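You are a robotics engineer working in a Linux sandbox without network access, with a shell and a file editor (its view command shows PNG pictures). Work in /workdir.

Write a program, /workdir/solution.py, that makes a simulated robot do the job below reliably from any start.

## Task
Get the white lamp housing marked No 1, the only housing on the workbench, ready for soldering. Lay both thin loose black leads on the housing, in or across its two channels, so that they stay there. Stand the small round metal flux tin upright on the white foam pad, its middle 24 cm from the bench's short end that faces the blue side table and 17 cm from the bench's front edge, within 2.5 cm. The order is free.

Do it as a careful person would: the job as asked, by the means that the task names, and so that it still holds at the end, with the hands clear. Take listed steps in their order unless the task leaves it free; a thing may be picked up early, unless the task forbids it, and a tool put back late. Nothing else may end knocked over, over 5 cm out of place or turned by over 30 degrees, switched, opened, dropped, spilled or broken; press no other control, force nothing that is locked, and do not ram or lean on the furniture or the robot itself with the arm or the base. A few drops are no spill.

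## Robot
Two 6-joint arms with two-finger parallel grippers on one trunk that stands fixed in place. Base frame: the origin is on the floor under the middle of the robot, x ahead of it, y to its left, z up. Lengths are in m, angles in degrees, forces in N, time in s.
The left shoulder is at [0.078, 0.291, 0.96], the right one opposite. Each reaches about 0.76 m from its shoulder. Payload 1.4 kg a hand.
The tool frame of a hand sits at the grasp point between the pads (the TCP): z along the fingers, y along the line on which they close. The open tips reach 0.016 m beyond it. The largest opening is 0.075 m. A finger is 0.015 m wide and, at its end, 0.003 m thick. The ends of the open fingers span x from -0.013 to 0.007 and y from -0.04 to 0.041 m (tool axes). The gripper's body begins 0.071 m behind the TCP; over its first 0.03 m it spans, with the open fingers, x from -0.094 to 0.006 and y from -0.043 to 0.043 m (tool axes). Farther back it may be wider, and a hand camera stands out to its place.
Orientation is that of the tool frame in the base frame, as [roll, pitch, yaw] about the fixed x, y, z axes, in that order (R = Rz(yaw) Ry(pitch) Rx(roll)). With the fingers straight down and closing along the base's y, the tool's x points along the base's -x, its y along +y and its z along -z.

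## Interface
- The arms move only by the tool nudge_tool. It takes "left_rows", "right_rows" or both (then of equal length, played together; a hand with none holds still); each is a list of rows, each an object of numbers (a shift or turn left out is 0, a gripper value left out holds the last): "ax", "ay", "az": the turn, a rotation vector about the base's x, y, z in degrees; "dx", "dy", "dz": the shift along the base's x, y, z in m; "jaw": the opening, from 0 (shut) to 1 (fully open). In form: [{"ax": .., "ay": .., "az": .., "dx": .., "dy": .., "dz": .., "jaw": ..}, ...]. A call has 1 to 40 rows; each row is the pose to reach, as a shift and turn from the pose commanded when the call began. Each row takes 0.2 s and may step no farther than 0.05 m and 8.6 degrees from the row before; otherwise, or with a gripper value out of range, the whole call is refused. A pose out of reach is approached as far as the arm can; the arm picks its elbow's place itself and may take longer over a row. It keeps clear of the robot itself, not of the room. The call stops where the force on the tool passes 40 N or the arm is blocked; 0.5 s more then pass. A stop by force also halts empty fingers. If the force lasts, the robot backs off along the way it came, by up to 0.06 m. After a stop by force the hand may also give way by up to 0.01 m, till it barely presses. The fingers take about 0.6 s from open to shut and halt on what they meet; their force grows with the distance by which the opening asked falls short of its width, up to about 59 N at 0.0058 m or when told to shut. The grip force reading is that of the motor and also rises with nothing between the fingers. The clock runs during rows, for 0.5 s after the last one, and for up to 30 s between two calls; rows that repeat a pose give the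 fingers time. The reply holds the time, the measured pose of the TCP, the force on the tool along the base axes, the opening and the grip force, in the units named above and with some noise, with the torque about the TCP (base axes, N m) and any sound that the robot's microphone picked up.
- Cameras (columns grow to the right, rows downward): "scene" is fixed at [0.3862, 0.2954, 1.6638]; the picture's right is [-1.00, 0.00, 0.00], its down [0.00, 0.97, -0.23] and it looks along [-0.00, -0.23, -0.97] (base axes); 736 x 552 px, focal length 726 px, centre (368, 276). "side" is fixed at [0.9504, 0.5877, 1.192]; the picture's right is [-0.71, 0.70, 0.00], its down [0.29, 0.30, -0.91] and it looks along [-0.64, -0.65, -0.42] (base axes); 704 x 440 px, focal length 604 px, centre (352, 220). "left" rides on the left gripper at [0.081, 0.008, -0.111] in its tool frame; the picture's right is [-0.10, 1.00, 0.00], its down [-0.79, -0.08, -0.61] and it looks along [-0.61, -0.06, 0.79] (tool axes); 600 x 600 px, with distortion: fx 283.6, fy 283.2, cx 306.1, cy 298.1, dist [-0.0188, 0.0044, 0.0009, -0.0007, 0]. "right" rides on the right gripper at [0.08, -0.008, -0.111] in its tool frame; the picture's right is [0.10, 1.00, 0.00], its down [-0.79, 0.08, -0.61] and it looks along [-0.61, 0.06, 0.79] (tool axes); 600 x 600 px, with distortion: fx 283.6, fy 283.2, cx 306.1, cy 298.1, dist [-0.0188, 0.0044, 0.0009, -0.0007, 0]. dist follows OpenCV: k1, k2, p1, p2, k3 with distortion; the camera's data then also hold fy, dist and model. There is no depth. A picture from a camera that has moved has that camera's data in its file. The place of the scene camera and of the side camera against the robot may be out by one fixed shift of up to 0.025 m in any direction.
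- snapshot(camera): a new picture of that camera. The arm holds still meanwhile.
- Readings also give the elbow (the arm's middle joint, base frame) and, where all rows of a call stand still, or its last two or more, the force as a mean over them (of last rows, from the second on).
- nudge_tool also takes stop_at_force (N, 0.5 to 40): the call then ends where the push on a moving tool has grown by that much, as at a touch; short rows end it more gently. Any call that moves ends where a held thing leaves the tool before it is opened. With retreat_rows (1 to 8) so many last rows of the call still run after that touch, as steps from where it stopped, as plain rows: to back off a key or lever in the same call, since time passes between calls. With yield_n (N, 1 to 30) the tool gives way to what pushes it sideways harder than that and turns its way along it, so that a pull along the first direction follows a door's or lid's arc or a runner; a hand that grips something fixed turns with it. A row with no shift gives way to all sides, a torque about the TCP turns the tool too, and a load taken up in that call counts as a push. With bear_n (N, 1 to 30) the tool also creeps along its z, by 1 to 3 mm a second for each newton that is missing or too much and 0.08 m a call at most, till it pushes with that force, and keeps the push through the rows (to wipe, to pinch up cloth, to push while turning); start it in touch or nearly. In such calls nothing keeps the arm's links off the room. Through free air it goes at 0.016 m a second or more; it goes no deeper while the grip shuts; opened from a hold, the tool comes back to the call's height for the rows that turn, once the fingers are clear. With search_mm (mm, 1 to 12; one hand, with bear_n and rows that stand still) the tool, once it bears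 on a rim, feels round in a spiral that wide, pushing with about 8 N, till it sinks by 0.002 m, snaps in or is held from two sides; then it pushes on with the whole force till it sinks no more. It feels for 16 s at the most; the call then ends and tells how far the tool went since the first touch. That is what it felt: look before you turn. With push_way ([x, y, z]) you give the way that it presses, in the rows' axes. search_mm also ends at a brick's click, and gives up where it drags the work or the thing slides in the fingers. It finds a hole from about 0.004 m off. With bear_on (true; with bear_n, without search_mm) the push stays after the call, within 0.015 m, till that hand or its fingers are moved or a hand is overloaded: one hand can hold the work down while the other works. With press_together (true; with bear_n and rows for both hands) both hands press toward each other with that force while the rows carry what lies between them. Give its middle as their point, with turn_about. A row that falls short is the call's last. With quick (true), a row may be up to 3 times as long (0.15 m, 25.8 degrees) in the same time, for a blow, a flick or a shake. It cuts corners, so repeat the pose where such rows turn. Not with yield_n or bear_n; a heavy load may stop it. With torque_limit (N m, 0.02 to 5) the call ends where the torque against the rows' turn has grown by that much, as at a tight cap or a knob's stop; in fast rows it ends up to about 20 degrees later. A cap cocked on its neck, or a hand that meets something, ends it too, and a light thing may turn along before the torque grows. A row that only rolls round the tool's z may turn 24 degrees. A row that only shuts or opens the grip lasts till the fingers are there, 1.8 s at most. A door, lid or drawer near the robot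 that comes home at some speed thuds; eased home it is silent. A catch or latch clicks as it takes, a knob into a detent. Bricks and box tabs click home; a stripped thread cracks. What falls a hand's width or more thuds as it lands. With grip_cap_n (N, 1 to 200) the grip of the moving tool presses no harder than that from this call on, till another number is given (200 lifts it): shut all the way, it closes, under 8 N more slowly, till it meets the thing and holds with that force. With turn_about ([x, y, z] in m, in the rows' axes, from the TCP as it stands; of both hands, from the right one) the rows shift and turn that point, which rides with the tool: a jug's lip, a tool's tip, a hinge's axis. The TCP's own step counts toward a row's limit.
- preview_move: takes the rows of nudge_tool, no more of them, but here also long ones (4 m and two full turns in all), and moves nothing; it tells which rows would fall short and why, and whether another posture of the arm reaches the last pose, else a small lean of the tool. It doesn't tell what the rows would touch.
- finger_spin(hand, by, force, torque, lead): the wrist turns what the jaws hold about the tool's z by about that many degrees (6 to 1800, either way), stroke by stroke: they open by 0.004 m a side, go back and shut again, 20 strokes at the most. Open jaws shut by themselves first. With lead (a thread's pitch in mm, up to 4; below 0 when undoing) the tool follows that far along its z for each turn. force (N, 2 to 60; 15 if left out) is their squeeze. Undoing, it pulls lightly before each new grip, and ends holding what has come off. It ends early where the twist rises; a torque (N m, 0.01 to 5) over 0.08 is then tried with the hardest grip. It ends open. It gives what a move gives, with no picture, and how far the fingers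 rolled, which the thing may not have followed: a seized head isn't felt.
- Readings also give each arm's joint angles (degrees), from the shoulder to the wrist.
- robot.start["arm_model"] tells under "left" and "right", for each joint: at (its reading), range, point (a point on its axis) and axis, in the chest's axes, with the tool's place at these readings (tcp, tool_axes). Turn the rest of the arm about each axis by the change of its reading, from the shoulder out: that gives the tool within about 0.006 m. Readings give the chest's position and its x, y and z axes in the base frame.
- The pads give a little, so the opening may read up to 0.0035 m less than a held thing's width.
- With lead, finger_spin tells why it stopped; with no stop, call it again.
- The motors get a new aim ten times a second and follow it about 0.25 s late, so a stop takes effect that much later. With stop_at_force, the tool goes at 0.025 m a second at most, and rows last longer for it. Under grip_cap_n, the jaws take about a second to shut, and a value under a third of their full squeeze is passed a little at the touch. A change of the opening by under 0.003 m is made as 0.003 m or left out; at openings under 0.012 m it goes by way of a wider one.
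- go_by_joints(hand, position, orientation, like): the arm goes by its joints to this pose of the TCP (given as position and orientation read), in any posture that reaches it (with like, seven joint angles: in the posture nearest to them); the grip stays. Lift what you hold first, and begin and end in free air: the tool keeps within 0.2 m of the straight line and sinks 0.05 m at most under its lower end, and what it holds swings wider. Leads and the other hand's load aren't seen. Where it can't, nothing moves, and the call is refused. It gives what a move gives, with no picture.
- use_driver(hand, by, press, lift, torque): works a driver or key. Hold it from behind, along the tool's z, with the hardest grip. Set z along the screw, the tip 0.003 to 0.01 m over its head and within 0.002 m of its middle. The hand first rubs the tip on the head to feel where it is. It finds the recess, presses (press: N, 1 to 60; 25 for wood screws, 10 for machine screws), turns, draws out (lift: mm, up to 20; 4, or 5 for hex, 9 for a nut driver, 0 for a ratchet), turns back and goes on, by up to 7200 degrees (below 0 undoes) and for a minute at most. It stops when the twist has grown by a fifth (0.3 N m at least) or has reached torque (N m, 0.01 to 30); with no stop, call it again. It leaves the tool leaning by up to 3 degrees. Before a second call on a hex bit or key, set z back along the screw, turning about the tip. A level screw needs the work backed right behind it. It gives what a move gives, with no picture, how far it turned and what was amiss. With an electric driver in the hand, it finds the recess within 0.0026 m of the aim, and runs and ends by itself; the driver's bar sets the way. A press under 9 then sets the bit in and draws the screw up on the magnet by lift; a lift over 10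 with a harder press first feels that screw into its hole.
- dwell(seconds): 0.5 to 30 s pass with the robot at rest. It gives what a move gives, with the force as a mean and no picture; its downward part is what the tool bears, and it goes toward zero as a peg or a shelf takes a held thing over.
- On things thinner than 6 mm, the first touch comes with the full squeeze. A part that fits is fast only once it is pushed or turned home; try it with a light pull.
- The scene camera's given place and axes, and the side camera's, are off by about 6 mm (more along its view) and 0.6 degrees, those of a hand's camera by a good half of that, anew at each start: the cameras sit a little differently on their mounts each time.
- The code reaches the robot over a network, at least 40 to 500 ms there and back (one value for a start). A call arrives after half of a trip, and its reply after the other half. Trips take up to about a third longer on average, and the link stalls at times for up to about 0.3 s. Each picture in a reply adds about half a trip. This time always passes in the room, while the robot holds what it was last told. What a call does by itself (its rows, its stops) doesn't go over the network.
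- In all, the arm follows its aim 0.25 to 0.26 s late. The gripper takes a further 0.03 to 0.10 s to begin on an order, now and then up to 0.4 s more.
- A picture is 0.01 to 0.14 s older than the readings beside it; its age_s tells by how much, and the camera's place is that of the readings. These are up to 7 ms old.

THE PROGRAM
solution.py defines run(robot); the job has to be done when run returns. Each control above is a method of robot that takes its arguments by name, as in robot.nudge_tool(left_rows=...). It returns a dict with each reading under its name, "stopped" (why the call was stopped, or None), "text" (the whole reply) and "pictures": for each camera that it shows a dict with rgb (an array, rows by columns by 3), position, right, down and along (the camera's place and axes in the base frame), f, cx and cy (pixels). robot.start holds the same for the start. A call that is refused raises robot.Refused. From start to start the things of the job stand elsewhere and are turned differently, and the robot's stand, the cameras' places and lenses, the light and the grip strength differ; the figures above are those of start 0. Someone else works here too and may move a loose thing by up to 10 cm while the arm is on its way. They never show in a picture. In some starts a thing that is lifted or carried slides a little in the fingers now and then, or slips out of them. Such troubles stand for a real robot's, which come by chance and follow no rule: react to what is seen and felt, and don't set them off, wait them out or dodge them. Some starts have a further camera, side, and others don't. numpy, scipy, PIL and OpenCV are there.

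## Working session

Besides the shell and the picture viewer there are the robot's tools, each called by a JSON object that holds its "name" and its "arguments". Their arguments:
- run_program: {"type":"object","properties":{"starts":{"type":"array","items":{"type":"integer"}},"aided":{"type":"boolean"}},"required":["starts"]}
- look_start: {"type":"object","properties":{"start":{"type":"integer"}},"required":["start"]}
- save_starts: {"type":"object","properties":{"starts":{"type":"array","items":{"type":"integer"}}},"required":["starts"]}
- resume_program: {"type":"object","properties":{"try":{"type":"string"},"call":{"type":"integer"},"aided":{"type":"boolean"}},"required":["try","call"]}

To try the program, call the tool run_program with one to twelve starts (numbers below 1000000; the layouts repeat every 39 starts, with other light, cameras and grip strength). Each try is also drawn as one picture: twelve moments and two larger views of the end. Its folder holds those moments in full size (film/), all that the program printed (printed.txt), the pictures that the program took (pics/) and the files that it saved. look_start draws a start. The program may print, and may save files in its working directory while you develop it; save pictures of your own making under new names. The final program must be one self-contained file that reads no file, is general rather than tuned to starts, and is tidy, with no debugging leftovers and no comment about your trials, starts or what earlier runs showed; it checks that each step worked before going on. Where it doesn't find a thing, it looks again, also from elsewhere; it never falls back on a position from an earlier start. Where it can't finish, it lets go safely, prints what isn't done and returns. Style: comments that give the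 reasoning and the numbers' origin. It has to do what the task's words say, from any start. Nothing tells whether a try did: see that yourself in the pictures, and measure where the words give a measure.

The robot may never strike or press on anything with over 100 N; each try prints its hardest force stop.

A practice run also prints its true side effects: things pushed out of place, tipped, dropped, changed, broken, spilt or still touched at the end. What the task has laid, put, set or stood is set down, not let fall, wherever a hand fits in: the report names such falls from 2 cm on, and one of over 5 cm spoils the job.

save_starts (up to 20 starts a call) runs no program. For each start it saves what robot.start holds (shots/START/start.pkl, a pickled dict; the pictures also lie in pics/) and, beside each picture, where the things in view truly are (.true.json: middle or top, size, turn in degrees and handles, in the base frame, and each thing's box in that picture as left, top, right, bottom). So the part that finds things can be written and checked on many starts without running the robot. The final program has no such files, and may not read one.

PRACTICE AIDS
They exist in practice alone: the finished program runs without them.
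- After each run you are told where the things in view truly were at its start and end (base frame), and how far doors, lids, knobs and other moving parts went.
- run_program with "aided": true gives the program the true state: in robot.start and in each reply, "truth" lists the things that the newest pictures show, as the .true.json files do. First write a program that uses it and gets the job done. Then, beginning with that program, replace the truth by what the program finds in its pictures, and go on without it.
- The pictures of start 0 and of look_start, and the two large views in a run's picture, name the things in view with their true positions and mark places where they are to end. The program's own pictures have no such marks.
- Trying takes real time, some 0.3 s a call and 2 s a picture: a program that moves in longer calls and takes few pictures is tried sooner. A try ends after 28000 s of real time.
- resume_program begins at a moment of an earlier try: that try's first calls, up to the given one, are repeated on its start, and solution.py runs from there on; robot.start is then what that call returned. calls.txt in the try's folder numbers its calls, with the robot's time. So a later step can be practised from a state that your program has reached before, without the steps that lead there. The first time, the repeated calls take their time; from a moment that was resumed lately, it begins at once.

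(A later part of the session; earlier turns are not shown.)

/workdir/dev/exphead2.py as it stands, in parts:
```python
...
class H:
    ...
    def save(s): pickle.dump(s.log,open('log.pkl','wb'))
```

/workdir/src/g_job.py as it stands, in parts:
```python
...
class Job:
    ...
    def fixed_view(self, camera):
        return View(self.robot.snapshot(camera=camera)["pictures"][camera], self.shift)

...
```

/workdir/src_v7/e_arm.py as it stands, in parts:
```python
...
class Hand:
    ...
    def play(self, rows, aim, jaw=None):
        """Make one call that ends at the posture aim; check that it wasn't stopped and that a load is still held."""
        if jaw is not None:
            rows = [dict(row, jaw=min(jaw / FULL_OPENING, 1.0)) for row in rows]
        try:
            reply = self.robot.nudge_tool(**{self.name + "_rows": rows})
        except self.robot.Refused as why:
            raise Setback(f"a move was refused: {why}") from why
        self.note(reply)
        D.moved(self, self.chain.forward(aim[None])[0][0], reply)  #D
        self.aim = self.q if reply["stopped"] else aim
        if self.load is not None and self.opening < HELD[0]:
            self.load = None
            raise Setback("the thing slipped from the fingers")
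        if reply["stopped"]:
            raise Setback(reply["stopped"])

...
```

View /workdir/runs/030_start344/film.png

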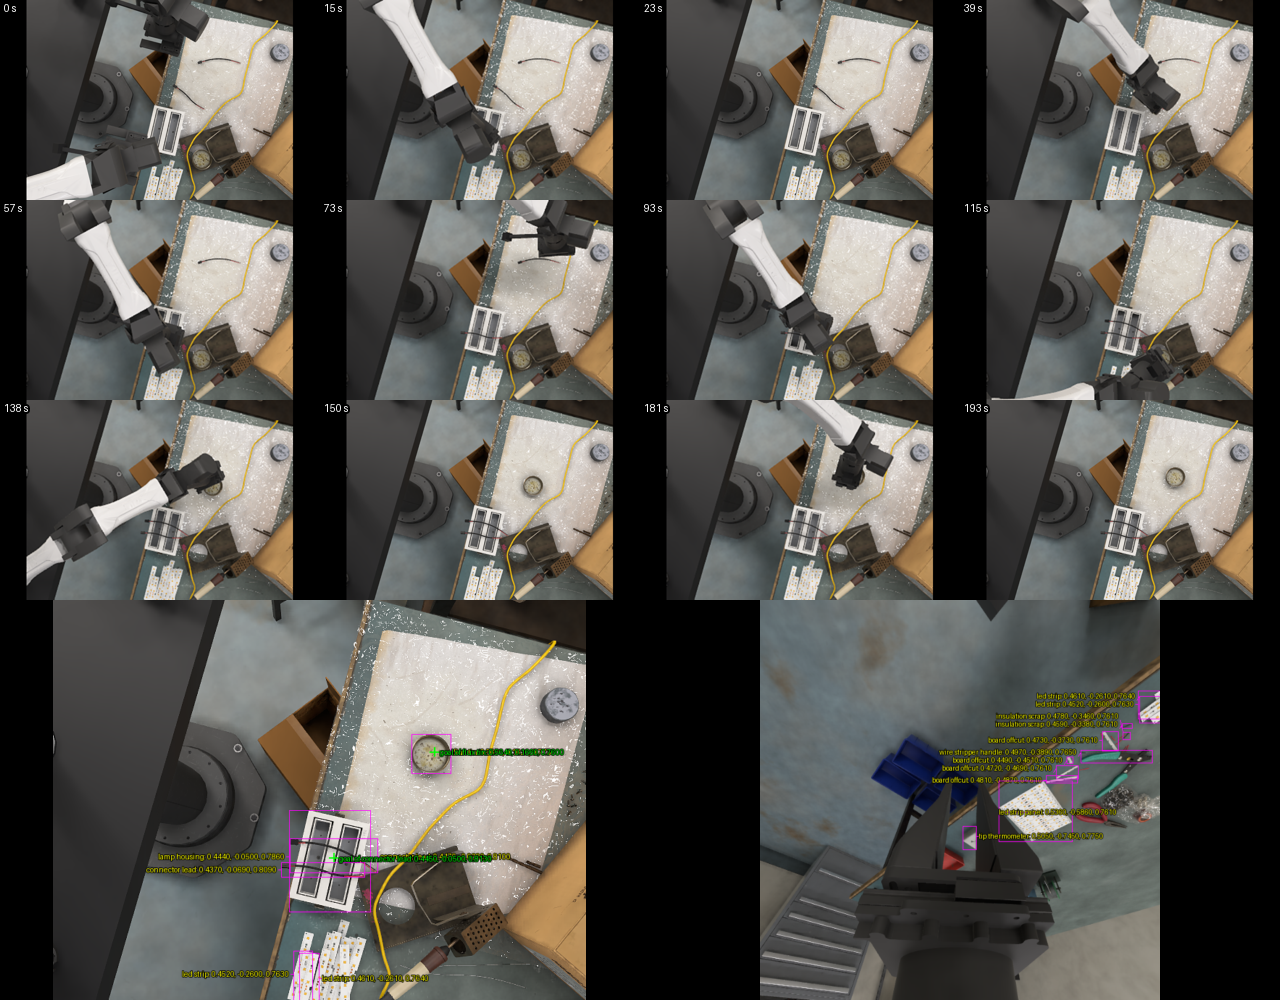

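{"name": "run_program", "arguments": {"starts": [348,349,350,351,352,353,354,355,356,357,358,359]}}

```text
start 348: the program ran to its end; ended at 163 s after 83 calls; force stops 0; side effects: none; picture: runs/031_start348/film.png
truly, at the start (base frame, m): connector lead middle [0.576, 0.053, 0.767], turned 172.0 degrees; lamp housing middle [0.494, -0.1, 0.786], turned -88.0 degrees; connector lead middle [0.567, 0.172, 0.764], turned 2.0 degrees; flux tin middle [0.632, -0.159, 0.783], turned -70.0 degrees; white foam pad top [0.61, 0.16, 0.762], turned -90.0 degrees; led strip middle [0.493, -0.28, 0.761], turned -90.0 degrees; led strip middle [0.528, -0.272, 0.762], turned -91.0 degrees; led strip middle [0.542, -0.246, 0.761], turned 87.0 degrees; led strip middle [0.537, -0.267, 0.766], turned -90.0 degrees; led strip middle [0.502, -0.31, 0.763], turned 94.0 degrees; led strip middle [0.511, -0.311, 0.764], turned -88.0 degrees; led strip middle [0.528, -0.298, 0.766], turned -90.0 degrees; led strip middle [0.552, -0.272, 0.763], turned 89.0 degrees; led strip middle [0.566, -0.269, 0.761], turned -90.0 degrees; led strip middle [0.568, -0.281, 0.765], turned 106.0 degrees; led strip middle [0.576, -0.266, 0.763], turned -92.0 degrees
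truly, at the end (base frame, m): connector lead middle [0.49, -0.057, 0.815], turned -147.0 degrees; lamp housing middle [0.495, -0.102, 0.786], turned -88.0 degrees; connector lead middle [0.493, -0.139, 0.81], turned -17.0 degrees; flux tin middle [0.614, 0.116, 0.773], turned -75.0 degrees; white foam pad top [0.61, 0.16, 0.762], turned -90.0 degrees; board offcut middle [0.499, -0.501, 0.761], turned 173.0 degrees; board offcut middle [0.522, -0.519, 0.761], turned -96.0 degrees; board offcut middle [0.531, -0.537, 0.761], turned -124.0 degrees; insulation scrap middle [0.516, -0.417, 0.761], turned -170.0 degrees; board offcut middle [0.523, -0.423, 0.761], turned -176.0 degrees; insulation scrap middle [0.509, -0.388, 0.761], turned -107.0 degrees; insulation scrap middle [0.524, -0.403, 0.761], turned -92.0 degrees; wire stripper handle middle [0.547, -0.439, 0.765], turned to -0.0 degrees (shut 38.0, open 0.0); led strip middle [0.502, -0.31, 0.763], turned 94.0 degrees
truly, parts that move: wire stripper handle turns from 38 (shut) to 0 (open) degrees: -0 at the start, -0 to -0 on the way, -0 at the end; housing carton front flap turns from 0 (shut) to 130 (open) degrees: -0 at the start, -0 to -0 on the way, -0 at the end
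Done: both leads lie on the housing and the tin stands at its place.

start 349: the program ran to its end; ended at 166 s after 81 calls; force stops 0; side effects: none; picture: runs/031_start349/film.png
truly, at the start (base frame, m): connector lead middle [0.498, 0.169, 0.767], turned 33.0 degrees; lamp housing middle [0.444, -0.05, 0.786], turned -88.0 degrees; connector lead middle [0.501, 0.122, 0.764], turned 0.0 degrees; flux tin middle [0.582, -0.109, 0.783], turned -70.0 degrees; white foam pad top [0.56, 0.21, 0.762], turned -90.0 degrees; led strip middle [0.443, -0.23, 0.761], turned -90.0 degrees; led strip middle [0.478, -0.222, 0.762], turned -91.0 degrees; led strip middle [0.492, -0.196, 0.761], turned 87.0 degrees; led strip middle [0.487, -0.217, 0.766], turned -90.0 degrees; led strip middle [0.452, -0.26, 0.763], turned 94.0 degrees; led strip middle [0.461, -0.261, 0.764], turned -88.0 degrees; led strip middle [0.478, -0.248, 0.766], turned -90.0 degrees; led strip middle [0.503, -0.222, 0.763], turned 89.0 degrees; led strip middle [0.516, -0.219, 0.761], turned -90.0 degrees; led strip middle [0.518, -0.231, 0.765], turned 106.0 degrees; led strip middle [0.526, -0.216, 0.763], turned -92.0 degrees
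truly, at the end (base frame, m): connector lead middle [0.436, -0.064, 0.809], turned 29.0 degrees; lamp housing middle [0.444, -0.05, 0.786], turned -88.0 degrees; connector lead middle [0.446, -0.038, 0.81], turned -2.0 degrees; flux tin middle [0.556, 0.162, 0.773], turned -75.0 degrees; white foam pad top [0.56, 0.21, 0.762], turned -90.0 degrees; board offcut middle [0.449, -0.451, 0.761], turned 173.0 degrees; board offcut middle [0.472, -0.469, 0.761], turned -96.0 degrees; board offcut middle [0.481, -0.487, 0.761], turned -124.0 degrees; insulation scrap middle [0.492, -0.438, 0.761], turned -122.0 degrees; board offcut middle [0.473, -0.373, 0.761], turned -176.0 degrees; wire stripper handle middle [0.497, -0.389, 0.765], turned to -0.0 degrees (shut 38.0, open 0.0); insulation scrap middle [0.459, -0.338, 0.761], turned -107.0 degrees; led strip panel middle [0.536, -0.586, 0.761], turned -95.0 degrees; insulation scrap middle [0.478, -0.346, 0.761], turned -70.0 degrees; tip thermometer middle [0.505, -0.745, 0.775], turned -90.0 degrees; insulation scrap middle [0.508, -0.354, 0.761], turned -39.0 degrees
truly, parts that move: wire stripper handle turns from 38 (shut) to 0 (open) degrees: -0 at the start, -0 to -0 on the way, -0 at the end; housing carton front flap turns from 0 (shut) to 130 (open) degrees: -0 at the start, -0 to -0 on the way, -0 at the end
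Done: both leads lie on the housing and the tin stands at its place.

start 350: the program ran to its end; ended at 194 s after 105 calls; force stops 0; side effects: none; picture: runs/031_start350/film.png
truly, at the start (base frame, m): connector lead middle [0.539, 0.041, 0.767], turned -1.0 degrees; lamp housing middle [0.494, -0.1, 0.786], turned -88.0 degrees; connector lead middle [0.626, 0.142, 0.764], turned -125.0 degrees; flux tin middle [0.632, -0.159, 0.783], turned -70.0 degrees; white foam pad top [0.61, 0.16, 0.762], turned -90.0 degrees; led strip middle [0.493, -0.28, 0.761], turned -90.0 degrees; led strip middle [0.542, -0.246, 0.761], turned 87.0 degrees; led strip middle [0.528, -0.272, 0.762], turned -91.0 degrees; led strip middle [0.537, -0.267, 0.766], turned -90.0 degrees; led strip middle [0.502, -0.31, 0.763], turned 94.0 degrees; led strip middle [0.511, -0.311, 0.764], turned -88.0 degrees; led strip middle [0.528, -0.298, 0.766], turned -90.0 degrees; led strip middle [0.552, -0.272, 0.763], turned 89.0 degrees; led strip middle [0.566, -0.269, 0.761], turned -90.0 degrees; led strip middle [0.576, -0.266, 0.763], turned -92.0 degrees; led strip middle [0.568, -0.281, 0.765], turned 106.0 degrees
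truly, at the end (base frame, m): connector lead middle [0.488, -0.084, 0.81], turned 25.0 degrees; lamp housing middle [0.494, -0.1, 0.786], turned -88.0 degrees; connector lead middle [0.502, -0.111, 0.811], turned -177.0 degrees; flux tin middle [0.617, 0.109, 0.773], turned -89.0 degrees; white foam pad top [0.61, 0.16, 0.762], turned -90.0 degrees; board offcut middle [0.499, -0.501, 0.761], turned 173.0 degrees; board offcut middle [0.522, -0.519, 0.761], turned -96.0 degrees; board offcut middle [0.531, -0.537, 0.761], turned -124.0 degrees; board offcut middle [0.523, -0.423, 0.761], turned -176.0 degrees; wire stripper handle middle [0.547, -0.439, 0.765], turned to -0.0 degrees (shut 38.0, open 0.0); led strip middle [0.502, -0.31, 0.763], turned 94.0 degrees
truly, parts that move: wire stripper handle turns from 38 (shut) to 0 (open) degrees: -0 at the start, -0 to -0 on the way, -0 at the end; housing carton front flap turns from 0 (shut) to 130 (open) degrees: -0 at the start, -0 to -0 on the way, -0 at the end
Done: both leads lie on the housing and the tin stands at its place.

start 351: the program ran to its end; ended at 165 s after 83 calls; force stops 0; side effects: none; picture: runs/031_start351/film.png
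truly, at the start (base frame, m): connector lead middle [0.565, 0.125, 0.767], turned 47.0 degrees; lamp housing middle [0.444, -0.05, 0.786], turned -88.0 degrees; connector lead middle [0.558, 0.222, 0.764], turned -4.0 degrees; flux tin middle [0.582, -0.109, 0.783], turned -70.0 degrees; white foam pad top [0.56, 0.21, 0.762], turned -90.0 degrees; led strip middle [0.443, -0.23, 0.761], turned -90.0 degrees; led strip middle [0.492, -0.196, 0.761], turned 87.0 degrees; led strip middle [0.478, -0.222, 0.762], turned -91.0 degrees; led strip middle [0.487, -0.217, 0.766], turned -90.0 degrees; led strip middle [0.452, -0.26, 0.763], turned 94.0 degrees; led strip middle [0.478, -0.248, 0.766], turned -90.0 degrees; led strip middle [0.461, -0.261, 0.764], turned -88.0 degrees; led strip middle [0.503, -0.221, 0.763], turned 89.0 degrees; led strip middle [0.516, -0.219, 0.761], turned -90.0 degrees; led strip middle [0.526, -0.216, 0.763], turned -92.0 degrees; led strip middle [0.518, -0.231, 0.765], turned 106.0 degrees
truly, at the end (base frame, m): connector lead middle [0.44, -0.071, 0.81], turned 29.0 degrees; lamp housing middle [0.444, -0.053, 0.786], turned -88.0 degrees; connector lead middle [0.446, -0.039, 0.809], turned 1.0 degrees; flux tin middle [0.559, 0.162, 0.773], turned -84.0 degrees; white foam pad top [0.56, 0.21, 0.762], turned -90.0 degrees; board offcut middle [0.449, -0.451, 0.761], turned 173.0 degrees; board offcut middle [0.472, -0.469, 0.761], turned -96.0 degrees; board offcut middle [0.481, -0.487, 0.761], turned -124.0 degrees; board offcut middle [0.473, -0.373, 0.761], turned -176.0 degrees; wire stripper handle middle [0.497, -0.389, 0.765], turned to -0.0 degrees (shut 38.0, open 0.0); insulation scrap middle [0.459, -0.338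, 0.761], turned -107.0 degrees; led strip panel middle [0.536, -0.586, 0.761], turned -95.0 degrees; insulation scrap middle [0.478, -0.346, 0.761], turned -70.0 degrees; tip thermometer middle [0.505, -0.745, 0.775], turned -90.0 degrees; led strip middle [0.452, -0.26, 0.763], turned 94.0 degrees
truly, parts that move: wire stripper handle turns from 38 (shut) to 0 (open) degrees: -0 at the start, -0 to -0 on the way, -0 at the end; housing carton front flap turns from 0 (shut) to 130 (open) degrees: -0 at the start, -0 to -0 on the way, -0 at the end
Done: both leads lie on the housing and the tin stands at its place.

start 352: the program ran to its end; ended at 148 s after 83 calls; force stops 0; side effects: none; picture: runs/031_start352/film.png
truly, at the start (base frame, m): connector lead middle [0.538, 0.108, 0.767], turned 42.0 degrees; lamp housing middle [0.444, -0.05, 0.786], turned -88.0 degrees; connector lead middle [0.64, 0.186, 0.764], turned -179.0 degrees; flux tin middle [0.582, -0.109, 0.783], turned -70.0 degrees; white foam pad top [0.56, 0.21, 0.762], turned -90.0 degrees; led strip middle [0.443, -0.23, 0.761], turned -90.0 degrees; led strip middle [0.478, -0.222, 0.762], turned -91.0 degrees; led strip middle [0.452, -0.26, 0.763], turned 94.0 degrees; led strip middle [0.487, -0.217, 0.766], turned -90.0 degrees; led strip middle [0.492, -0.196, 0.761], turned 87.0 degrees; led strip middle [0.461, -0.261, 0.764], turned -88.0 degrees; led strip middle [0.478, -0.248, 0.766], turned -90.0 degrees; led strip middle [0.503, -0.221, 0.763], turned 89.0 degrees; led strip middle [0.516, -0.219, 0.761], turned -90.0 degrees; led strip middle [0.518, -0.231, 0.765], turned 106.0 degrees; led strip middle [0.526, -0.216, 0.763], turned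 -92.0 degrees
truly, at the end (base frame, m): connector lead middle [0.435, -0.029, 0.81], turned 28.0 degrees; lamp housing middle [0.444, -0.05, 0.786], turned -88.0 degrees; connector lead middle [0.44, -0.055, 0.81], turned -169.0 degrees; flux tin middle [0.565, 0.166, 0.773], turned -72.0 degrees; white foam pad top [0.56, 0.21, 0.762], turned -90.0 degrees; board offcut middle [0.449, -0.451, 0.761], turned 173.0 degrees; board offcut middle [0.472, -0.469, 0.761], turned -96.0 degrees; board offcut middle [0.481, -0.487, 0.761], turned -124.0 degrees; board offcut middle [0.473, -0.373, 0.761], turned -176.0 degrees; wire stripper handle middle [0.497, -0.389, 0.765], turned to -0.0 degrees (shut 38.0, open 0.0); insulation scrap middle [0.459, -0.338, 0.761], turned -107.0 degrees; led strip panel middle [0.536, -0.586, 0.761], turned -95.0 degrees; insulation scrap middle [0.478, -0.346, 0.761], turned -70.0 degrees; tip thermometer middle [0.505, -0.745, 0.775], turned -90.0 degrees; insulation scrap middle [0.508, -0.354, 0.761], turned -39.0 degrees; led strip middle [0.452, -0.26, 0.763], turned 94.0 degrees
truly, parts that move: wire stripper handle turns from 38 (shut) to 0 (open) degrees: -0 at the start, -0 to -0 on the way, -0 at the end; housing carton front flap turns from 0 (shut) to 130 (open) degrees: -0 at the start, -0 to -0 on the way, -0 at the end
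Done: both leads lie on the housing and the tin stands at its place.

start 353: the program ran to its end; ended at 188 s after 101 calls; force stops 0; side effects: none; picture: runs/031_start353/film.png
truly, at the start (base frame, m): connector lead middle [0.613, 0.072, 0.767], turned 66.0 degrees; lamp housing middle [0.494, -0.1, 0.786], turned -88.0 degrees; connector lead middle [0.542, 0.163, 0.764], turned -173.0 degrees; flux tin middle [0.632, -0.159, 0.783], turned -70.0 degrees; white foam pad top [0.61, 0.16, 0.762], turned -90.0 degrees; led strip middle [0.493, -0.28, 0.761], turned -90.0 degrees; led strip middle [0.502, -0.31, 0.763], turned 94.0 degrees; led strip middle [0.528, -0.272, 0.762], turned -91.0 degrees; led strip middle [0.537, -0.267, 0.766], turned -90.0 degrees; led strip middle [0.542, -0.246, 0.761], turned 87.0 degrees; led strip middle [0.511, -0.311, 0.764], turned -88.0 degrees; led strip middle [0.528, -0.298, 0.766], turned -90.0 degrees; led strip middle [0.552, -0.272, 0.763], turned 89.0 degrees; led strip middle [0.566, -0.269, 0.761], turned -90.0 degrees; led strip middle [0.568, -0.281, 0.765], turned 106.0 degrees; led strip middle [0.576, -0.266, 0.763], turned -92.0 degrees
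truly, at the end (base frame, m): connector lead middle [0.493, -0.124, 0.81], turned 32.0 degrees; lamp housing middle [0.495, -0.101, 0.786], turned -88.0 degrees; connector lead middle [0.48, -0.07, 0.81], turned -166.0 degrees; flux tin middle [0.615, 0.112, 0.773], turned -89.0 degrees; white foam pad top [0.61, 0.16, 0.762], turned -90.0 degrees; board offcut middle [0.499, -0.501, 0.761], turned 173.0 degrees; board offcut middle [0.522, -0.519, 0.761], turned -96.0 degrees; board offcut middle [0.531, -0.537, 0.761], turned -124.0 degrees; board offcut middle [0.523, -0.423, 0.761], turned -176.0 degrees; wire stripper handle middle [0.547, -0.439, 0.765], turned to -0.0 degrees (shut 38.0, open 0.0); insulation scrap middle [0.528, -0.396, 0.761], turned -70.0 degrees; led strip middle [0.502, -0.31, 0.763], turned 94.0 degrees
truly, parts that move: wire stripper handle turns from 38 (shut) to 0 (open) degrees: -0 at the start, -0 to -0 on the way, -0 at the end; soldering iron switch turns from -11 (shut) to 11 (open) degrees: 11 at the start, 11 to 11 on the way, 11 at the end; housing carton front flap turns from 0 (shut) to 130 (open) degrees: -0 at the start, -0 to -0 on the way, -0 at the end
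Done: both leads lie on the housing and the tin stands at its place.

start 354: the program ran to its end; ended at 332 s after 145 calls; force stops 0; side effects: none; picture: runs/031_start354/film.png
truly, at the start (base frame, m): connector lead middle [0.515, 0.073, 0.767], turned 11.0 degrees; lamp housing middle [0.444, -0.05, 0.786], turned -88.0 degrees; connector lead middle [0.497, 0.178, 0.764], turned 150.0 degrees; flux tin middle [0.582, -0.109, 0.783], turned -70.0 degrees; white foam pad top [0.56, 0.21, 0.762], turned -90.0 degrees; led strip middle [0.443, -0.23, 0.761], turned -90.0 degrees; led strip middle [0.492, -0.196, 0.761], turned 87.0 degrees; led strip middle [0.478, -0.222, 0.762], turned -91.0 degrees; led strip middle [0.487, -0.217, 0.766], turned -90.0 degrees; led strip middle [0.452, -0.26, 0.763], turned 94.0 degrees; led strip middle [0.478, -0.248, 0.766], turned -90.0 degrees; led strip middle [0.461, -0.261, 0.764], turned -88.0 degrees; led strip middle [0.503, -0.222, 0.763], turned 89.0 degrees; led strip middle [0.516, -0.219, 0.761], turned -90.0 degrees; led strip middle [0.526, -0.216, 0.763], turned -92.0 degrees; led strip middle [0.518, -0.231, 0.765], turned 106.0 degrees
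truly, at the end (base frame, m): connector lead middle [0.433, -0.028, 0.81], turned 34.0 degrees; lamp housing middle [0.44, -0.05, 0.786], turned -87.0 degrees; connector lead middle [0.438, -0.055, 0.813], turned -145.0 degrees; flux tin middle [0.577, 0.163, 0.773], turned -73.0 degrees; white foam pad top [0.56, 0.21, 0.762], turned -90.0 degrees; board offcut middle [0.449, -0.451, 0.761], turned 173.0 degrees; board offcut middle [0.472, -0.469, 0.761], turned -96.0 degrees; board offcut middle [0.481, -0.487, 0.761], turned -124.0 degrees; board offcut middle [0.473, -0.373, 0.761], turned -176.0 degrees; wire stripper handle middle [0.497, -0.389, 0.765], turned to -0.0 degrees (shut 38.0, open 0.0); insulation scrap middle [0.459, -0.338, 0.761], turned -107.0 degrees; led strip panel middle [0.536, -0.586, 0.761], turned -95.0 degrees; insulation scrap middle [0.474, -0.353, 0.761], turned -92.0 degrees; insulation scrap middle [0.478, -0.346, 0.761], turned -70.0 degrees; tip thermometer middle [0.505, -0.745, 0.775], turned -90.0 degrees; insulation scrap middle [0.505, -0.358, 0.761], turned -58.0 degrees
truly, parts that move: wire stripper handle turns from 38 (shut) to 0 (open) degrees: -0 at the start, -0 to -0 on the way, -0 at the end
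Setback: the thing slipped from the fingers
Setback: the tin isn't where it was
Setback: the tin isn't where it was
Setback: the tin isn't where it was
Setback: the tin isn't where it was
Setback: the tin isn't where it was
Not done: the tin isn't seen at its place on the pad

start 355: the program ran to its end; ended at 154 s after 81 calls; force stops 0; side effects: none; picture: runs/031_start355/film.png
truly, at the start (base frame, m): connector lead middle [0.549, 0.075, 0.767], turned -142.0 degrees; lamp housing middle [0.444, -0.05, 0.786], turned -88.0 degrees; connector lead middle [0.489, 0.204, 0.764], turned -92.0 degrees; flux tin middle [0.582, -0.109, 0.783], turned -70.0 degrees; white foam pad top [0.56, 0.21, 0.762], turned -90.0 degrees; led strip middle [0.443, -0.23, 0.761], turned -90.0 degrees; led strip middle [0.492, -0.196, 0.761], turned 87.0 degrees; led strip middle [0.478, -0.222, 0.762], turned -91.0 degrees; led strip middle [0.487, -0.217, 0.766], turned -90.0 degrees; led strip middle [0.452, -0.26, 0.763], turned 94.0 degrees; led strip middle [0.478, -0.248, 0.766], turned -90.0 degrees; led strip middle [0.461, -0.261, 0.764], turned -88.0 degrees; led strip middle [0.503, -0.222, 0.763], turned 89.0 degrees; led strip middle [0.516, -0.219, 0.761], turned -90.0 degrees; led strip middle [0.526, -0.216, 0.763], turned -92.0 degrees; led strip middle [0.518, -0.231, 0.765], turned 106.0 degrees
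truly, at the end (base frame, m): connector lead middle [0.428, -0.028, 0.814], turned -151.0 degrees; lamp housing middle [0.443, -0.05, 0.786], turned -88.0 degrees; connector lead middle [0.44, -0.065, 0.81], turned -178.0 degrees; flux tin middle [0.565, 0.165, 0.773], turned -77.0 degrees; white foam pad top [0.56, 0.21, 0.762], turned -90.0 degrees; board offcut middle [0.449, -0.451, 0.761], turned 173.0 degrees; board offcut middle [0.472, -0.469, 0.761], turned -96.0 degrees; board offcut middle [0.481, -0.487, 0.761], turned -124.0 degrees; board offcut middle [0.473, -0.373, 0.761], turned -176.0 degrees; wire stripper handle middle [0.497, -0.389, 0.765], turned to -0.0 degrees (shut 38.0, open 0.0); insulation scrap middle [0.459, -0.338, 0.761], turned -107.0 degrees; led strip panel middle [0.536, -0.586, 0.761], turned -95.0 degrees; insulation scrap middle [0.505, -0.358, 0.761], turned -58.0 degrees; insulation scrap middle [0.508, -0.354, 0.761], turned -39.0 degrees; tip thermometer middle [0.505, -0.745, 0.775], turned -90.0 degrees; led strip middle [0.452, -0.26, 0.763], turned 94.0 degrees
truly, parts that move: wire stripper handle turns from 38 (shut) to 0 (open) degrees: -0 at the start, -0 to -0 on the way, -0 at the end; housing carton front flap turns from 0 (shut) to 130 (open) degrees: -0 at the start, -0 to -0 on the way, -0 at the end
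Done: both leads lie on the housing and the tin stands at its place.

start 356: the program ran to its end; ended at 156 s after 84 calls; force stops 0; side effects: none; picture: runs/031_start356/film.png
truly, at the start (base frame, m): connector lead middle [0.468, 0.135, 0.767], turned -153.0 degrees; lamp housing middle [0.394, 0.0, 0.786], turned -88.0 degrees; connector lead middle [0.443, 0.336, 0.764], turned -173.0 degrees; flux tin middle [0.532, -0.059, 0.783], turned -70.0 degrees; white foam pad top [0.51, 0.26, 0.762], turned -90.0 degrees; led strip middle [0.393, -0.18, 0.761], turned -90.0 degrees; led strip middle [0.428, -0.172, 0.762], turned -91.0 degrees; led strip middle [0.442, -0.146, 0.761], turned 87.0 degrees; led strip middle [0.437, -0.167, 0.766], turned -90.0 degrees; led strip middle [0.402, -0.21, 0.763], turned 94.0 degrees; led strip middle [0.411, -0.211, 0.764], turned -88.0 degrees; led strip middle [0.428, -0.198, 0.766], turned -90.0 degrees; led strip middle [0.453, -0.172, 0.763], turned 89.0 degrees; led strip middle [0.466, -0.169, 0.761], turned -90.0 degrees; soldering iron middle [0.576, -0.1, 0.861], turned 52.0 degrees; led strip middle [0.468, -0.181, 0.765], turned 106.0 degrees
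truly, at the end (base frame, m): connector lead middle [0.383, -0.021, 0.811], turned -152.0 degrees; lamp housing middle [0.394, 0.0, 0.786], turned -88.0 degrees; connector lead middle [0.388, 0.031, 0.81], turned -169.0 degrees; flux tin middle [0.513, 0.212, 0.773], turned -74.0 degrees; white foam pad top [0.51, 0.26, 0.762], turned -90.0 degrees; board offcut middle [0.399, -0.401, 0.761], turned 173.0 degrees; board offcut middle [0.431, -0.437, 0.761], turned -124.0 degrees; board offcut middle [0.422, -0.419, 0.761], turned -96.0 degrees; tip thermometer middle [0.455, -0.695, 0.775], turned -90.0 degrees; led strip panel middle [0.486, -0.536, 0.761], turned -95.0 degrees; insulation scrap middle [0.442, -0.388, 0.761], turned -122.0 degrees; insulation scrap middle [0.395, -0.33, 0.761], turned -178.0 degrees; insulation scrap middle [0.416, -0.317, 0.761], turned -170.0 degrees; board offcut middle [0.423, -0.323, 0.761], turned -176.0 degrees; wire stripper handle middle [0.447, -0.339, 0.765], turned to -0.0 degrees (shut 38.0, open 0.0); insulation scrap middle [0.432, -0.312, 0.761], turned -83.0 degrees
truly, parts that move: wire stripper handle turns from 38 (shut) to 0 (open) degrees: -0 at the start, -0 to -0 on the way, -0 at the end
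Done: both leads lie on the housing and the tin stands at its place.

start 357: the program ran to its end; ended at 191 s after 80 calls; force stops 0; side effects: none; picture: runs/031_start357/film.png
truly, at the start (base frame, m): connector lead middle [0.541, 0.093, 0.767], turned 36.0 degrees; lamp housing middle [0.444, -0.05, 0.786], turned -88.0 degrees; connector lead middle [0.498, 0.267, 0.764], turned 80.0 degrees; flux tin middle [0.582, -0.109, 0.783], turned -70.0 degrees; white foam pad top [0.56, 0.21, 0.762], turned -90.0 degrees; led strip middle [0.443, -0.23, 0.761], turned -90.0 degrees; led strip middle [0.492, -0.196, 0.761], turned 87.0 degrees; led strip middle [0.478, -0.222, 0.762], turned -91.0 degrees; led strip middle [0.487, -0.217, 0.766], turned -90.0 degrees; led strip middle [0.452, -0.26, 0.763], turned 94.0 degrees; led strip middle [0.461, -0.261, 0.764], turned -88.0 degrees; led strip middle [0.478, -0.248, 0.766], turned -90.0 degrees; led strip middle [0.503, -0.221, 0.763], turned 89.0 degrees; led strip middle [0.516, -0.219, 0.761], turned -90.0 degrees; led strip middle [0.518, -0.231, 0.765], turned 106.0 degrees; led strip middle [0.526, -0.216, 0.763], turned -92.0 degrees
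truly, at the end (base frame, m): connector lead middle [0.444, -0.03, 0.81], turned 25.0 degrees; lamp housing middle [0.444, -0.05, 0.786], turned -88.0 degrees; connector lead middle [0.441, -0.056, 0.81], turned 177.0 degrees; flux tin middle [0.568, 0.16, 0.773], turned -73.0 degrees; white foam pad top [0.56, 0.21, 0.762], turned -90.0 degrees; board offcut middle [0.449, -0.451, 0.761], turned 173.0 degrees; board offcut middle [0.472, -0.469, 0.761], turned -96.0 degrees; board offcut middle [0.481, -0.487, 0.761], turned -124.0 degrees; insulation scrap middle [0.466, -0.367, 0.761], turned -170.0 degrees; board offcut middle [0.473, -0.373, 0.761], turned -176.0 degrees; wire stripper handle middle [0.497, -0.389, 0.765], turned to -0.0 degrees (shut 38.0, open 0.0); insulation scrap middle [0.459, -0.338, 0.761], turned -107.0 degrees; insulation scrap middle [0.474, -0.353, 0.761], turned -92.0 degrees; insulation scrap middle [0.482, -0.362, 0.761], turned -83.0 degrees; insulation scrap middle [0.478, -0.346, 0.761], turned -70.0 degrees; led strip panel middle [0.536, -0.586, 0.761], turned -95.0 degrees
truly, parts that move: wire stripper handle turns from 38 (shut) to 0 (open) degrees: -0 at the start, -0 to -0 on the way, -0 at the end
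Done: both leads lie on the housing and the tin stands at its place.

start 358: the program ran to its end; ended at 155 s after 83 calls; force stops 0; side effects: none; picture: runs/031_start358/film.png
truly, at the start (base frame, m): connector lead middle [0.512, 0.132, 0.767], turned 40.0 degrees; lamp housing middle [0.394, 0.0, 0.786], turned -88.0 degrees; connector lead middle [0.581, 0.244, 0.766], turned -155.0 degrees; flux tin middle [0.532, -0.059, 0.783], turned -70.0 degrees; white foam pad top [0.51, 0.26, 0.762], turned -90.0 degrees; led strip middle [0.393, -0.18, 0.761], turned -90.0 degrees; led strip middle [0.428, -0.172, 0.762], turned -91.0 degrees; led strip middle [0.437, -0.167, 0.766], turned -90.0 degrees; led strip middle [0.402, -0.21, 0.763], turned 94.0 degrees; led strip middle [0.442, -0.146, 0.761], turned 87.0 degrees; led strip middle [0.411, -0.211, 0.764], turned -88.0 degrees; led strip middle [0.428, -0.198, 0.766], turned -90.0 degrees; led strip middle [0.453, -0.172, 0.763], turned 89.0 degrees; led strip middle [0.466, -0.169, 0.761], turned -90.0 degrees; led strip middle [0.468, -0.181, 0.765], turned 106.0 degrees; led strip middle [0.476, -0.166, 0.763], turned -92.0 degrees
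truly, at the end (base frame, m): connector lead middle [0.389, -0.016, 0.81], turned 34.0 degrees; lamp housing middle [0.394, 0.0, 0.786], turned -88.0 degrees; connector lead middle [0.394, 0.031, 0.811], turned -168.0 degrees; flux tin middle [0.512, 0.217, 0.773], turned -74.0 degrees; white foam pad top [0.51, 0.26, 0.762], turned -90.0 degrees; board offcut middle [0.399, -0.401, 0.761], turned 173.0 degrees; board offcut middle [0.431, -0.437, 0.761], turned -124.0 degrees; board offcut middle [0.422, -0.419, 0.761], turned -96.0 degrees; led strip panel middle [0.486, -0.536, 0.761], turned -95.0 degrees; tip thermometer middle [0.455, -0.695, 0.775], turned -90.0 degrees; insulation scrap middle [0.442, -0.388, 0.761], turned -122.0 degrees; insulation scrap middle [0.395, -0.33, 0.761], turned -178.0 degrees; insulation scrap middle [0.416, -0.317, 0.761], turned -170.0 degrees; board offcut middle [0.423, -0.323, 0.761], turned -176.0 degrees; wire stripper handle middle [0.447, -0.339, 0.765], turned to -0.0 degrees (shut 38.0, open 0.0); insulation scrap middle [0.432, -0.312, 0.761], turned -83.0 degrees
truly, parts that move: wire stripper handle turns from 38 (shut) to 0 (open) degrees: -0 at the start, -0 to -0 on the way, -0 at the end; housing carton front flap turns from 0 (shut) to 130 (open) degrees: -0 at the start, -0 to -0 on the way, -0 at the end
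Done: both leads lie on the housing and the tin stands at its place.

start 359: the program ran to its end; ended at 194 s after 101 calls; force stops 0; side effects: none; picture: runs/031_start359/film.png
truly, at the start (base frame, m): connector lead middle [0.557, 0.067, 0.767], turned 16.0 degrees; lamp housing middle [0.494, -0.05, 0.786], turned -88.0 degrees; connector lead middle [0.549, 0.152, 0.764], turned -173.0 degrees; flux tin middle [0.632, -0.109, 0.783], turned -70.0 degrees; white foam pad top [0.61, 0.21, 0.762], turned -90.0 degrees; led strip middle [0.493, -0.23, 0.761], turned -90.0 degrees; led strip middle [0.528, -0.222, 0.762], turned -91.0 degrees; led strip middle [0.542, -0.196, 0.761], turned 87.0 degrees; led strip middle [0.502, -0.26, 0.763], turned 94.0 degrees; led strip middle [0.537, -0.217, 0.766], turned -90.0 degrees; led strip middle [0.511, -0.261, 0.764], turned -88.0 degrees; led strip middle [0.528, -0.248, 0.766], turned -90.0 degrees; led strip middle [0.553, -0.221, 0.763], turned 89.0 degrees; soldering iron plug middle [0.509, 0.2, 0.665], turned -90.0 degrees; led strip middle [0.566, -0.219, 0.761], turned -90.0 degrees; led strip middle [0.568, -0.231, 0.765], turned 106.0 degrees
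truly, at the end (base frame, m): connector lead middle [0.487, -0.034, 0.809], turned 26.0 degrees; lamp housing middle [0.494, -0.05, 0.786], turned -88.0 degrees; connector lead middle [0.492, 0.001, 0.811], turned -167.0 degrees; flux tin middle [0.615, 0.17, 0.773], turned -91.0 degrees; white foam pad top [0.61, 0.21, 0.762], turned -90.0 degrees; board offcut middle [0.499, -0.451, 0.761], turned 173.0 degrees; board offcut middle [0.522, -0.469, 0.761], turned -96.0 degrees; board offcut middle [0.531, -0.487, 0.761], turned -124.0 degrees; board offcut middle [0.523, -0.373, 0.761], turned -176.0 degrees; insulation scrap middle [0.509, -0.338, 0.761], turned -107.0 degrees; wire stripper handle middle [0.547, -0.389, 0.765], turned to -0.0 degrees (shut 38.0, open 0.0); insulation scrap middle [0.528, -0.346, 0.761], turned -70.0 degrees; led strip panel middle [0.586, -0.586, 0.761], turned -95.0 degrees
truly, parts that move: wire stripper handle turns from 38 (shut) to 0 (open) degrees: -0 at the start, -0 to -0 on the way, -0 at the end; housing carton front flap turns from 0 (shut) to 130 (open) degrees: -0 at the start, -0 to -0 on the way, -0 at the end
Done: both leads lie on the housing and the tin stands at its place.
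```

View /workdir/runs/031_start354/film.png

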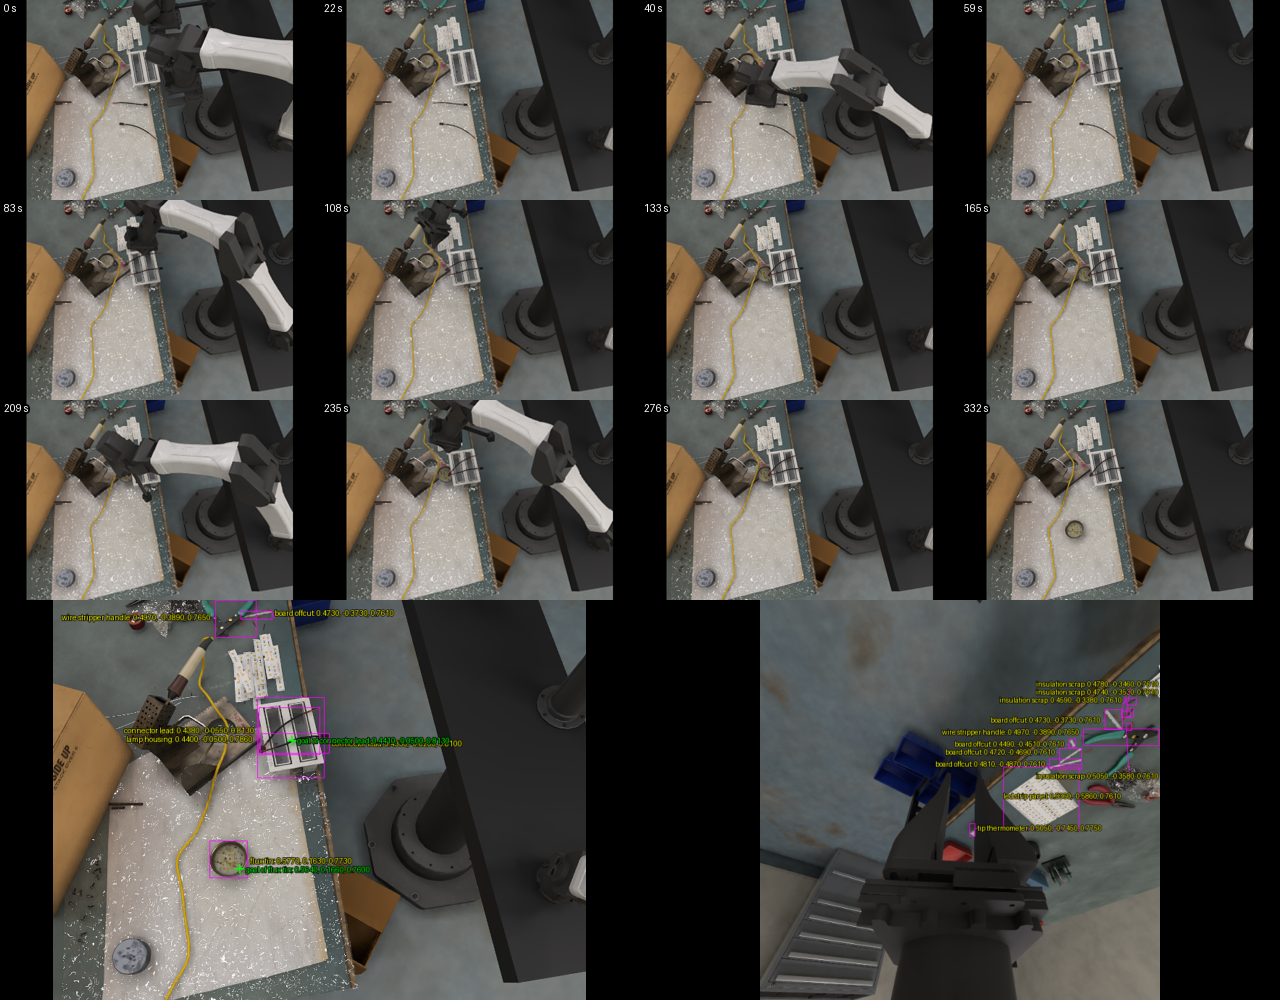

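```bash
cd /workdir/runs/031_start354; ls pics | grep png | tr '\n' ' '; echo; awk '{printf "%s | ", $0} END {print ""}' calls.txt | sed 's/nudge_tool/N/g; s/snapshot/S/g' | tail -c 1300; cat /workdir/src/d_tin.py
```

```text
000_left.png 000_right.png 000_scene.png 000_side.png 004_left.png 005_right.png 006_scene.png 009_left.png 012_scene.png 013_scene.png 016_left.png 018_left.png 027_left.png 030_left.png 041_scene.png 044_left.png 046_left.png 056_left.png 059_left.png 071_scene.png 074_right.png 077_right.png 079_right.png 091_scene.png 094_left.png 096_left.png 099_left.png 105_scene.png 108_left.png 110_left.png 113_left.png 118_scene.png 121_left.png 127_scene.png 130_left.png 132_left.png 138_scene.png 140_left.png 146_scene.png 148_left.png 151_left.png 153_left.png 170_scene.png 171_side.png 173_left.png 
7 s S | 63 116.5 s N | 64 116.5 s S | 65 118.0 s N | 66 119.0 s N | 67 120.2 s N | 68 121.4 s N | 69 124.2 s N | 70 125.0 s N | 71 126.0 s N | 72 127.4 s N | 73 132.6 s N | 74 132.7 s S | 75 146.1 s N | 76 146.2 s S | 77 153.3 s N | 78 153.4 s S | 79 154.9 s N | 80 155.2 s S | 81 156.3 s N | 82 157.1 s N | 83 158.5 s N | 84 164.5 s N | 85 164.6 s S | 86 177.4 s N | 87 177.5 s S | 88 184.8 s N | 89 184.8 s S | 90 186.9 s N | 91 187.0 s S | 92 188.1 s N | 93 188.9 s N | 94 190.3 s N | 95 195.7 s N | 96 195.8 s S | 97 208.5 s N | 98 208.6 s S | 99 214.1 s N | 100 214.9 s N | 101 216.3 s N | 102 221.7 s N | 103 221.8 s S | 104 234.9 s N | 105 235.0 s S | 106 241.8 s N | 107 241.9 s S | 108 243.0 s N | 109 243.8 s N | 110 245.4 s N | 111 251.2 s N | 112 251.3 s S | 113 262.9 s N | 114 263.0 s S | 115 268.1 s N | 116 268.9 s N | 117 270.3 s N | 118 275.7 s N | 119 275.8 s S | 120 288.2 s N | 121 288.3 s S | 122 294.6 s N | 123 294.6 s S | 124 296.4 s N | 125 296.4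 s S | 126 297.9 s N | 127 298.9 s N | 128 300.1 s N | 129 301.3 s N | 130 305.6 s N | 131 306.4 s N | 132 307.2 s N | 133 308.0 s N | 134 308.8 s N | 135 309.6 s N | 136 310.4 s N | 137 311.2 s N | 138 312.3 s N | 139 313.7 s N | 140 318.1 s N | 141 318.2 s S | 142 322.3 s S | 143 326.9 s N | 144 327.0 s S | 145 331.9 s N | 


# ---------------------------------------------------------------------------------------------------------------------
# Finding the tin; its pose is that of the middle of its rim
# ---------------------------------------------------------------------------------------------------------------------

def seen_from(view, pose):
    """The camera's place in the tin's own axes."""
    return Rotation.from_euler("xy", pose[4:], degrees=True).inv().apply(view.position - pose[:3])


def fit_tin(view, guess, spread, wary=False):
    """The tin's pose near a guess and how well it fits (up to 1), from the bright rim, the flux's edge and the foot.

    wary also asks for even brightness round each circle, which clutter lacks; it is for a search from afar.
    """
    radial, eye = heading(np.arange(0, 360, 6.0)), seen_from(view, guess)

    def flanks(radius, depth, width):
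        """Points on a circle of the tin, and beside it as the camera sees it: inside and outside."""
        circle = radius * radial - depth * UP
        normal = np.cross(np.cross(UP, radial), eye - circle)
        normal *= width / np.linalg.norm(normal, axis=1, keepdims=True)
        return circle, circle - normal, circle + normal

    # The flux's edge shows only through the opening, and the foot only on the camera's side.
    toward = eye / max(eye[2], 0.001)
    near = radial @ toward > 0.15 * np.linalg.norm(toward[:2]) + 0.05
    lip = flanks(TIN_RADIUS, 0.001, 0.0023)
    flux = flanks(TIN_RADIUS - 0.0033, FLUX_DEPTH, 0.0015)
    open_to_view = np.linalg.norm((flux[1] - flux[1][:, 2:] * toward)[:, :2], axis=1) < TIN_RADIUS - 0.003
    foot = flanks(TIN_RADIUS - 0.002, TIN_HEIGHT, 0.0015)
    groups = [*lip, flux[1][open_to_view], flux[2][open_to_view], foot[1][near], foot[2][near]]
    points, cuts = np.vstack(groups), np.cumsum([len(group) for group in groups])[:-1]
    shade = view.shade()

    def score(poses):
        values = lookup(shade, view.project(placed(points, poses)))
        top, inner, outer, paste, wall, side, ground = np.split(values, cuts, axis=1)
        terms = [np.maximum(top - inner, 0), np.abs(top - outer), paste - wall, 0.6 * np.abs(side - ground)]
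        # Tilts over 5 degrees and heights 2 cm from the guess are more than a hand's reading is likely to be out.
        change = poses - guess
        unlikely = ((np.hypot(change[:, 4], change[:, 5]) - 5).clip(0) / 5) ** 2 + (change[:, 2] / 0.02) ** 2
        rough = np.hstack([np.abs(np.diff(ring, axis=1)) for ring in (top, inner, wall)])
        return np.tanh(3 * np.hstack(terms)).mean(1) - wary * np.tanh(3 * rough).mean(1) - 0.04 * unlikely

    return climb(score, guess, spread, rounds=18)


def find_tin(view, area, rim_height, least=1.2):
    """The rim's middle: a pale, yellowish disc inside a darker ring that fits the tin's outline; or None.

    Only an upright tin shows its flux. rim_height gives the rim's level at a place. Colour and outline each score
    up to 1, so least asks for both.
    """
    chart = Chart(view, PAD_Z + TIN_HEIGHT, area, 0.002)
    tone = chart.tone(cv2.GaussianBlur(chart.matt, (0, 0), 0.7))
    yellow, light = tone[..., 1] - tone[..., 2], tone[..., 1]
    # Flux is less yellow than the cable and less red than cardboard.
    flux = np.clip((yellow + 0.03) / 0.15, 0, 1) * (yellow < 0.6) * (tone[..., 0] - light < 0.13) * (light > -1.05)
    flux = cv2.blur(np.float32(flux * chart.seen), (15, 15))
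    pale, dark = cv2.blur(light, (4, 4)), cv2.erode(light, chart.disc(0.004))
    ring = [chart.at(pale, chart.xy + 0.018 * way) - chart.at(dark, chart.xy + TIN_RADIUS * way)
            for way in heading(np.arange(0, 360, 22.5))[:, :2]]
    promise = np.mean(np.clip(ring, -0.1, 0.3) / 0.3, axis=0) * np.sqrt(np.maximum(flux, 0))
    found = []
    for _ in range(5):
        middle = chart.xy.reshape(-1, 2)[promise.argmax()]
        if promise.max() > 0.2:
            pose, value = fit_tin(view, np.r_[middle, rim_height(middle), 0, 0, 0], [0.004, 0.004, 0, 0, 0, 0])
            found.append((value + promise.max(), pose[:3]))
            D('  tin candidate', pose[:2], value, promise.max()) if value + promise.max() > 1.1 else 0  #D
        promise[np.linalg.norm(chart.xy - middle, axis=-1) < 0.03] = 0
    value, rim = max(found, key=lambda fit: fit[0], default=(0, None))
    return rim if value > least else None


def sight_tin(view, rim):
    """The tin's pose as a hand's camera sees it near the surveyed place, and how well it fits.

    The tin may stand with one side up on the cable or the plate's edge, so the fit also starts from six tilts.
    """
    places = [rim, find_tin(view, [rim[:2] - 0.09, rim[:2] + 0.09], lambda xy: rim[2], 0.0)]
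    found = []
    for place, tilt in itertools.product(places, [np.zeros(3), *(15 * heading(np.arange(0, 360, 60.0)))]):
        if place is not None:
            guess = np.r_[place + 0.005 * UP * tilt.any(), 0, tilt[:2]]
            found.append(fit_tin(view, guess, [0.008] * 3 + [0, 3, 3], wary=True))
    return fit_tin(view, max(found, key=lambda fit: fit[1])[0], [0.003] * 3 + [0, 2, 2])
```

```bash
cd /workdir/dev; cat > _m.py <<'EOF'
from PIL import Image, ImageDraw
import numpy as np
d='/workdir/runs/031_start354/pics/'
names=['094_left','096_left','099_left','108_left','110_left','113_left','121_left','130_left','132_left','140_left','148_left','153_left']
W=450
M=Image.new('RGB',(4*W,3*W))
for i,n in enumerate(names):
    im=Image.open(d+n+'.png').convert('RGB'); a=(np.asarray(im)/255.)**0.7*255
    im=Image.fromarray(a.astype('uint8')).crop((120,90,480,450)).resize((W,W),Image.BICUBIC); ImageDraw.Draw(im).text((4,4),n,fill=(255,255,0)); M.paste(im,(i%4*W,i//4*W))
M.save('/workdir/view/a.png')
M=Image.new('RGB',(4*W,W))
for i,n in enumerate(['071_scene','091_scene','146_scene','170_scene']):
    im=Image.open(d+n+'.png').convert('RGB'); a=(np.asarray(im)/255.)**0.7*255
    im=Image.fromarray(a.astype('uint8')).crop((180,110,380,310)).resize((W,W),Image.BICUBIC); ImageDraw.Draw(im).text((4,4),n,fill=(255,255,0)); M.paste(im,(i*W,0))
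M.save('/workdir/view/b.png')
EOF
python3 _m.py; grep -n "GOAL_SLACK" ../src/a_base.py
```

```text
28:GOAL_SLACK = 0.013
```

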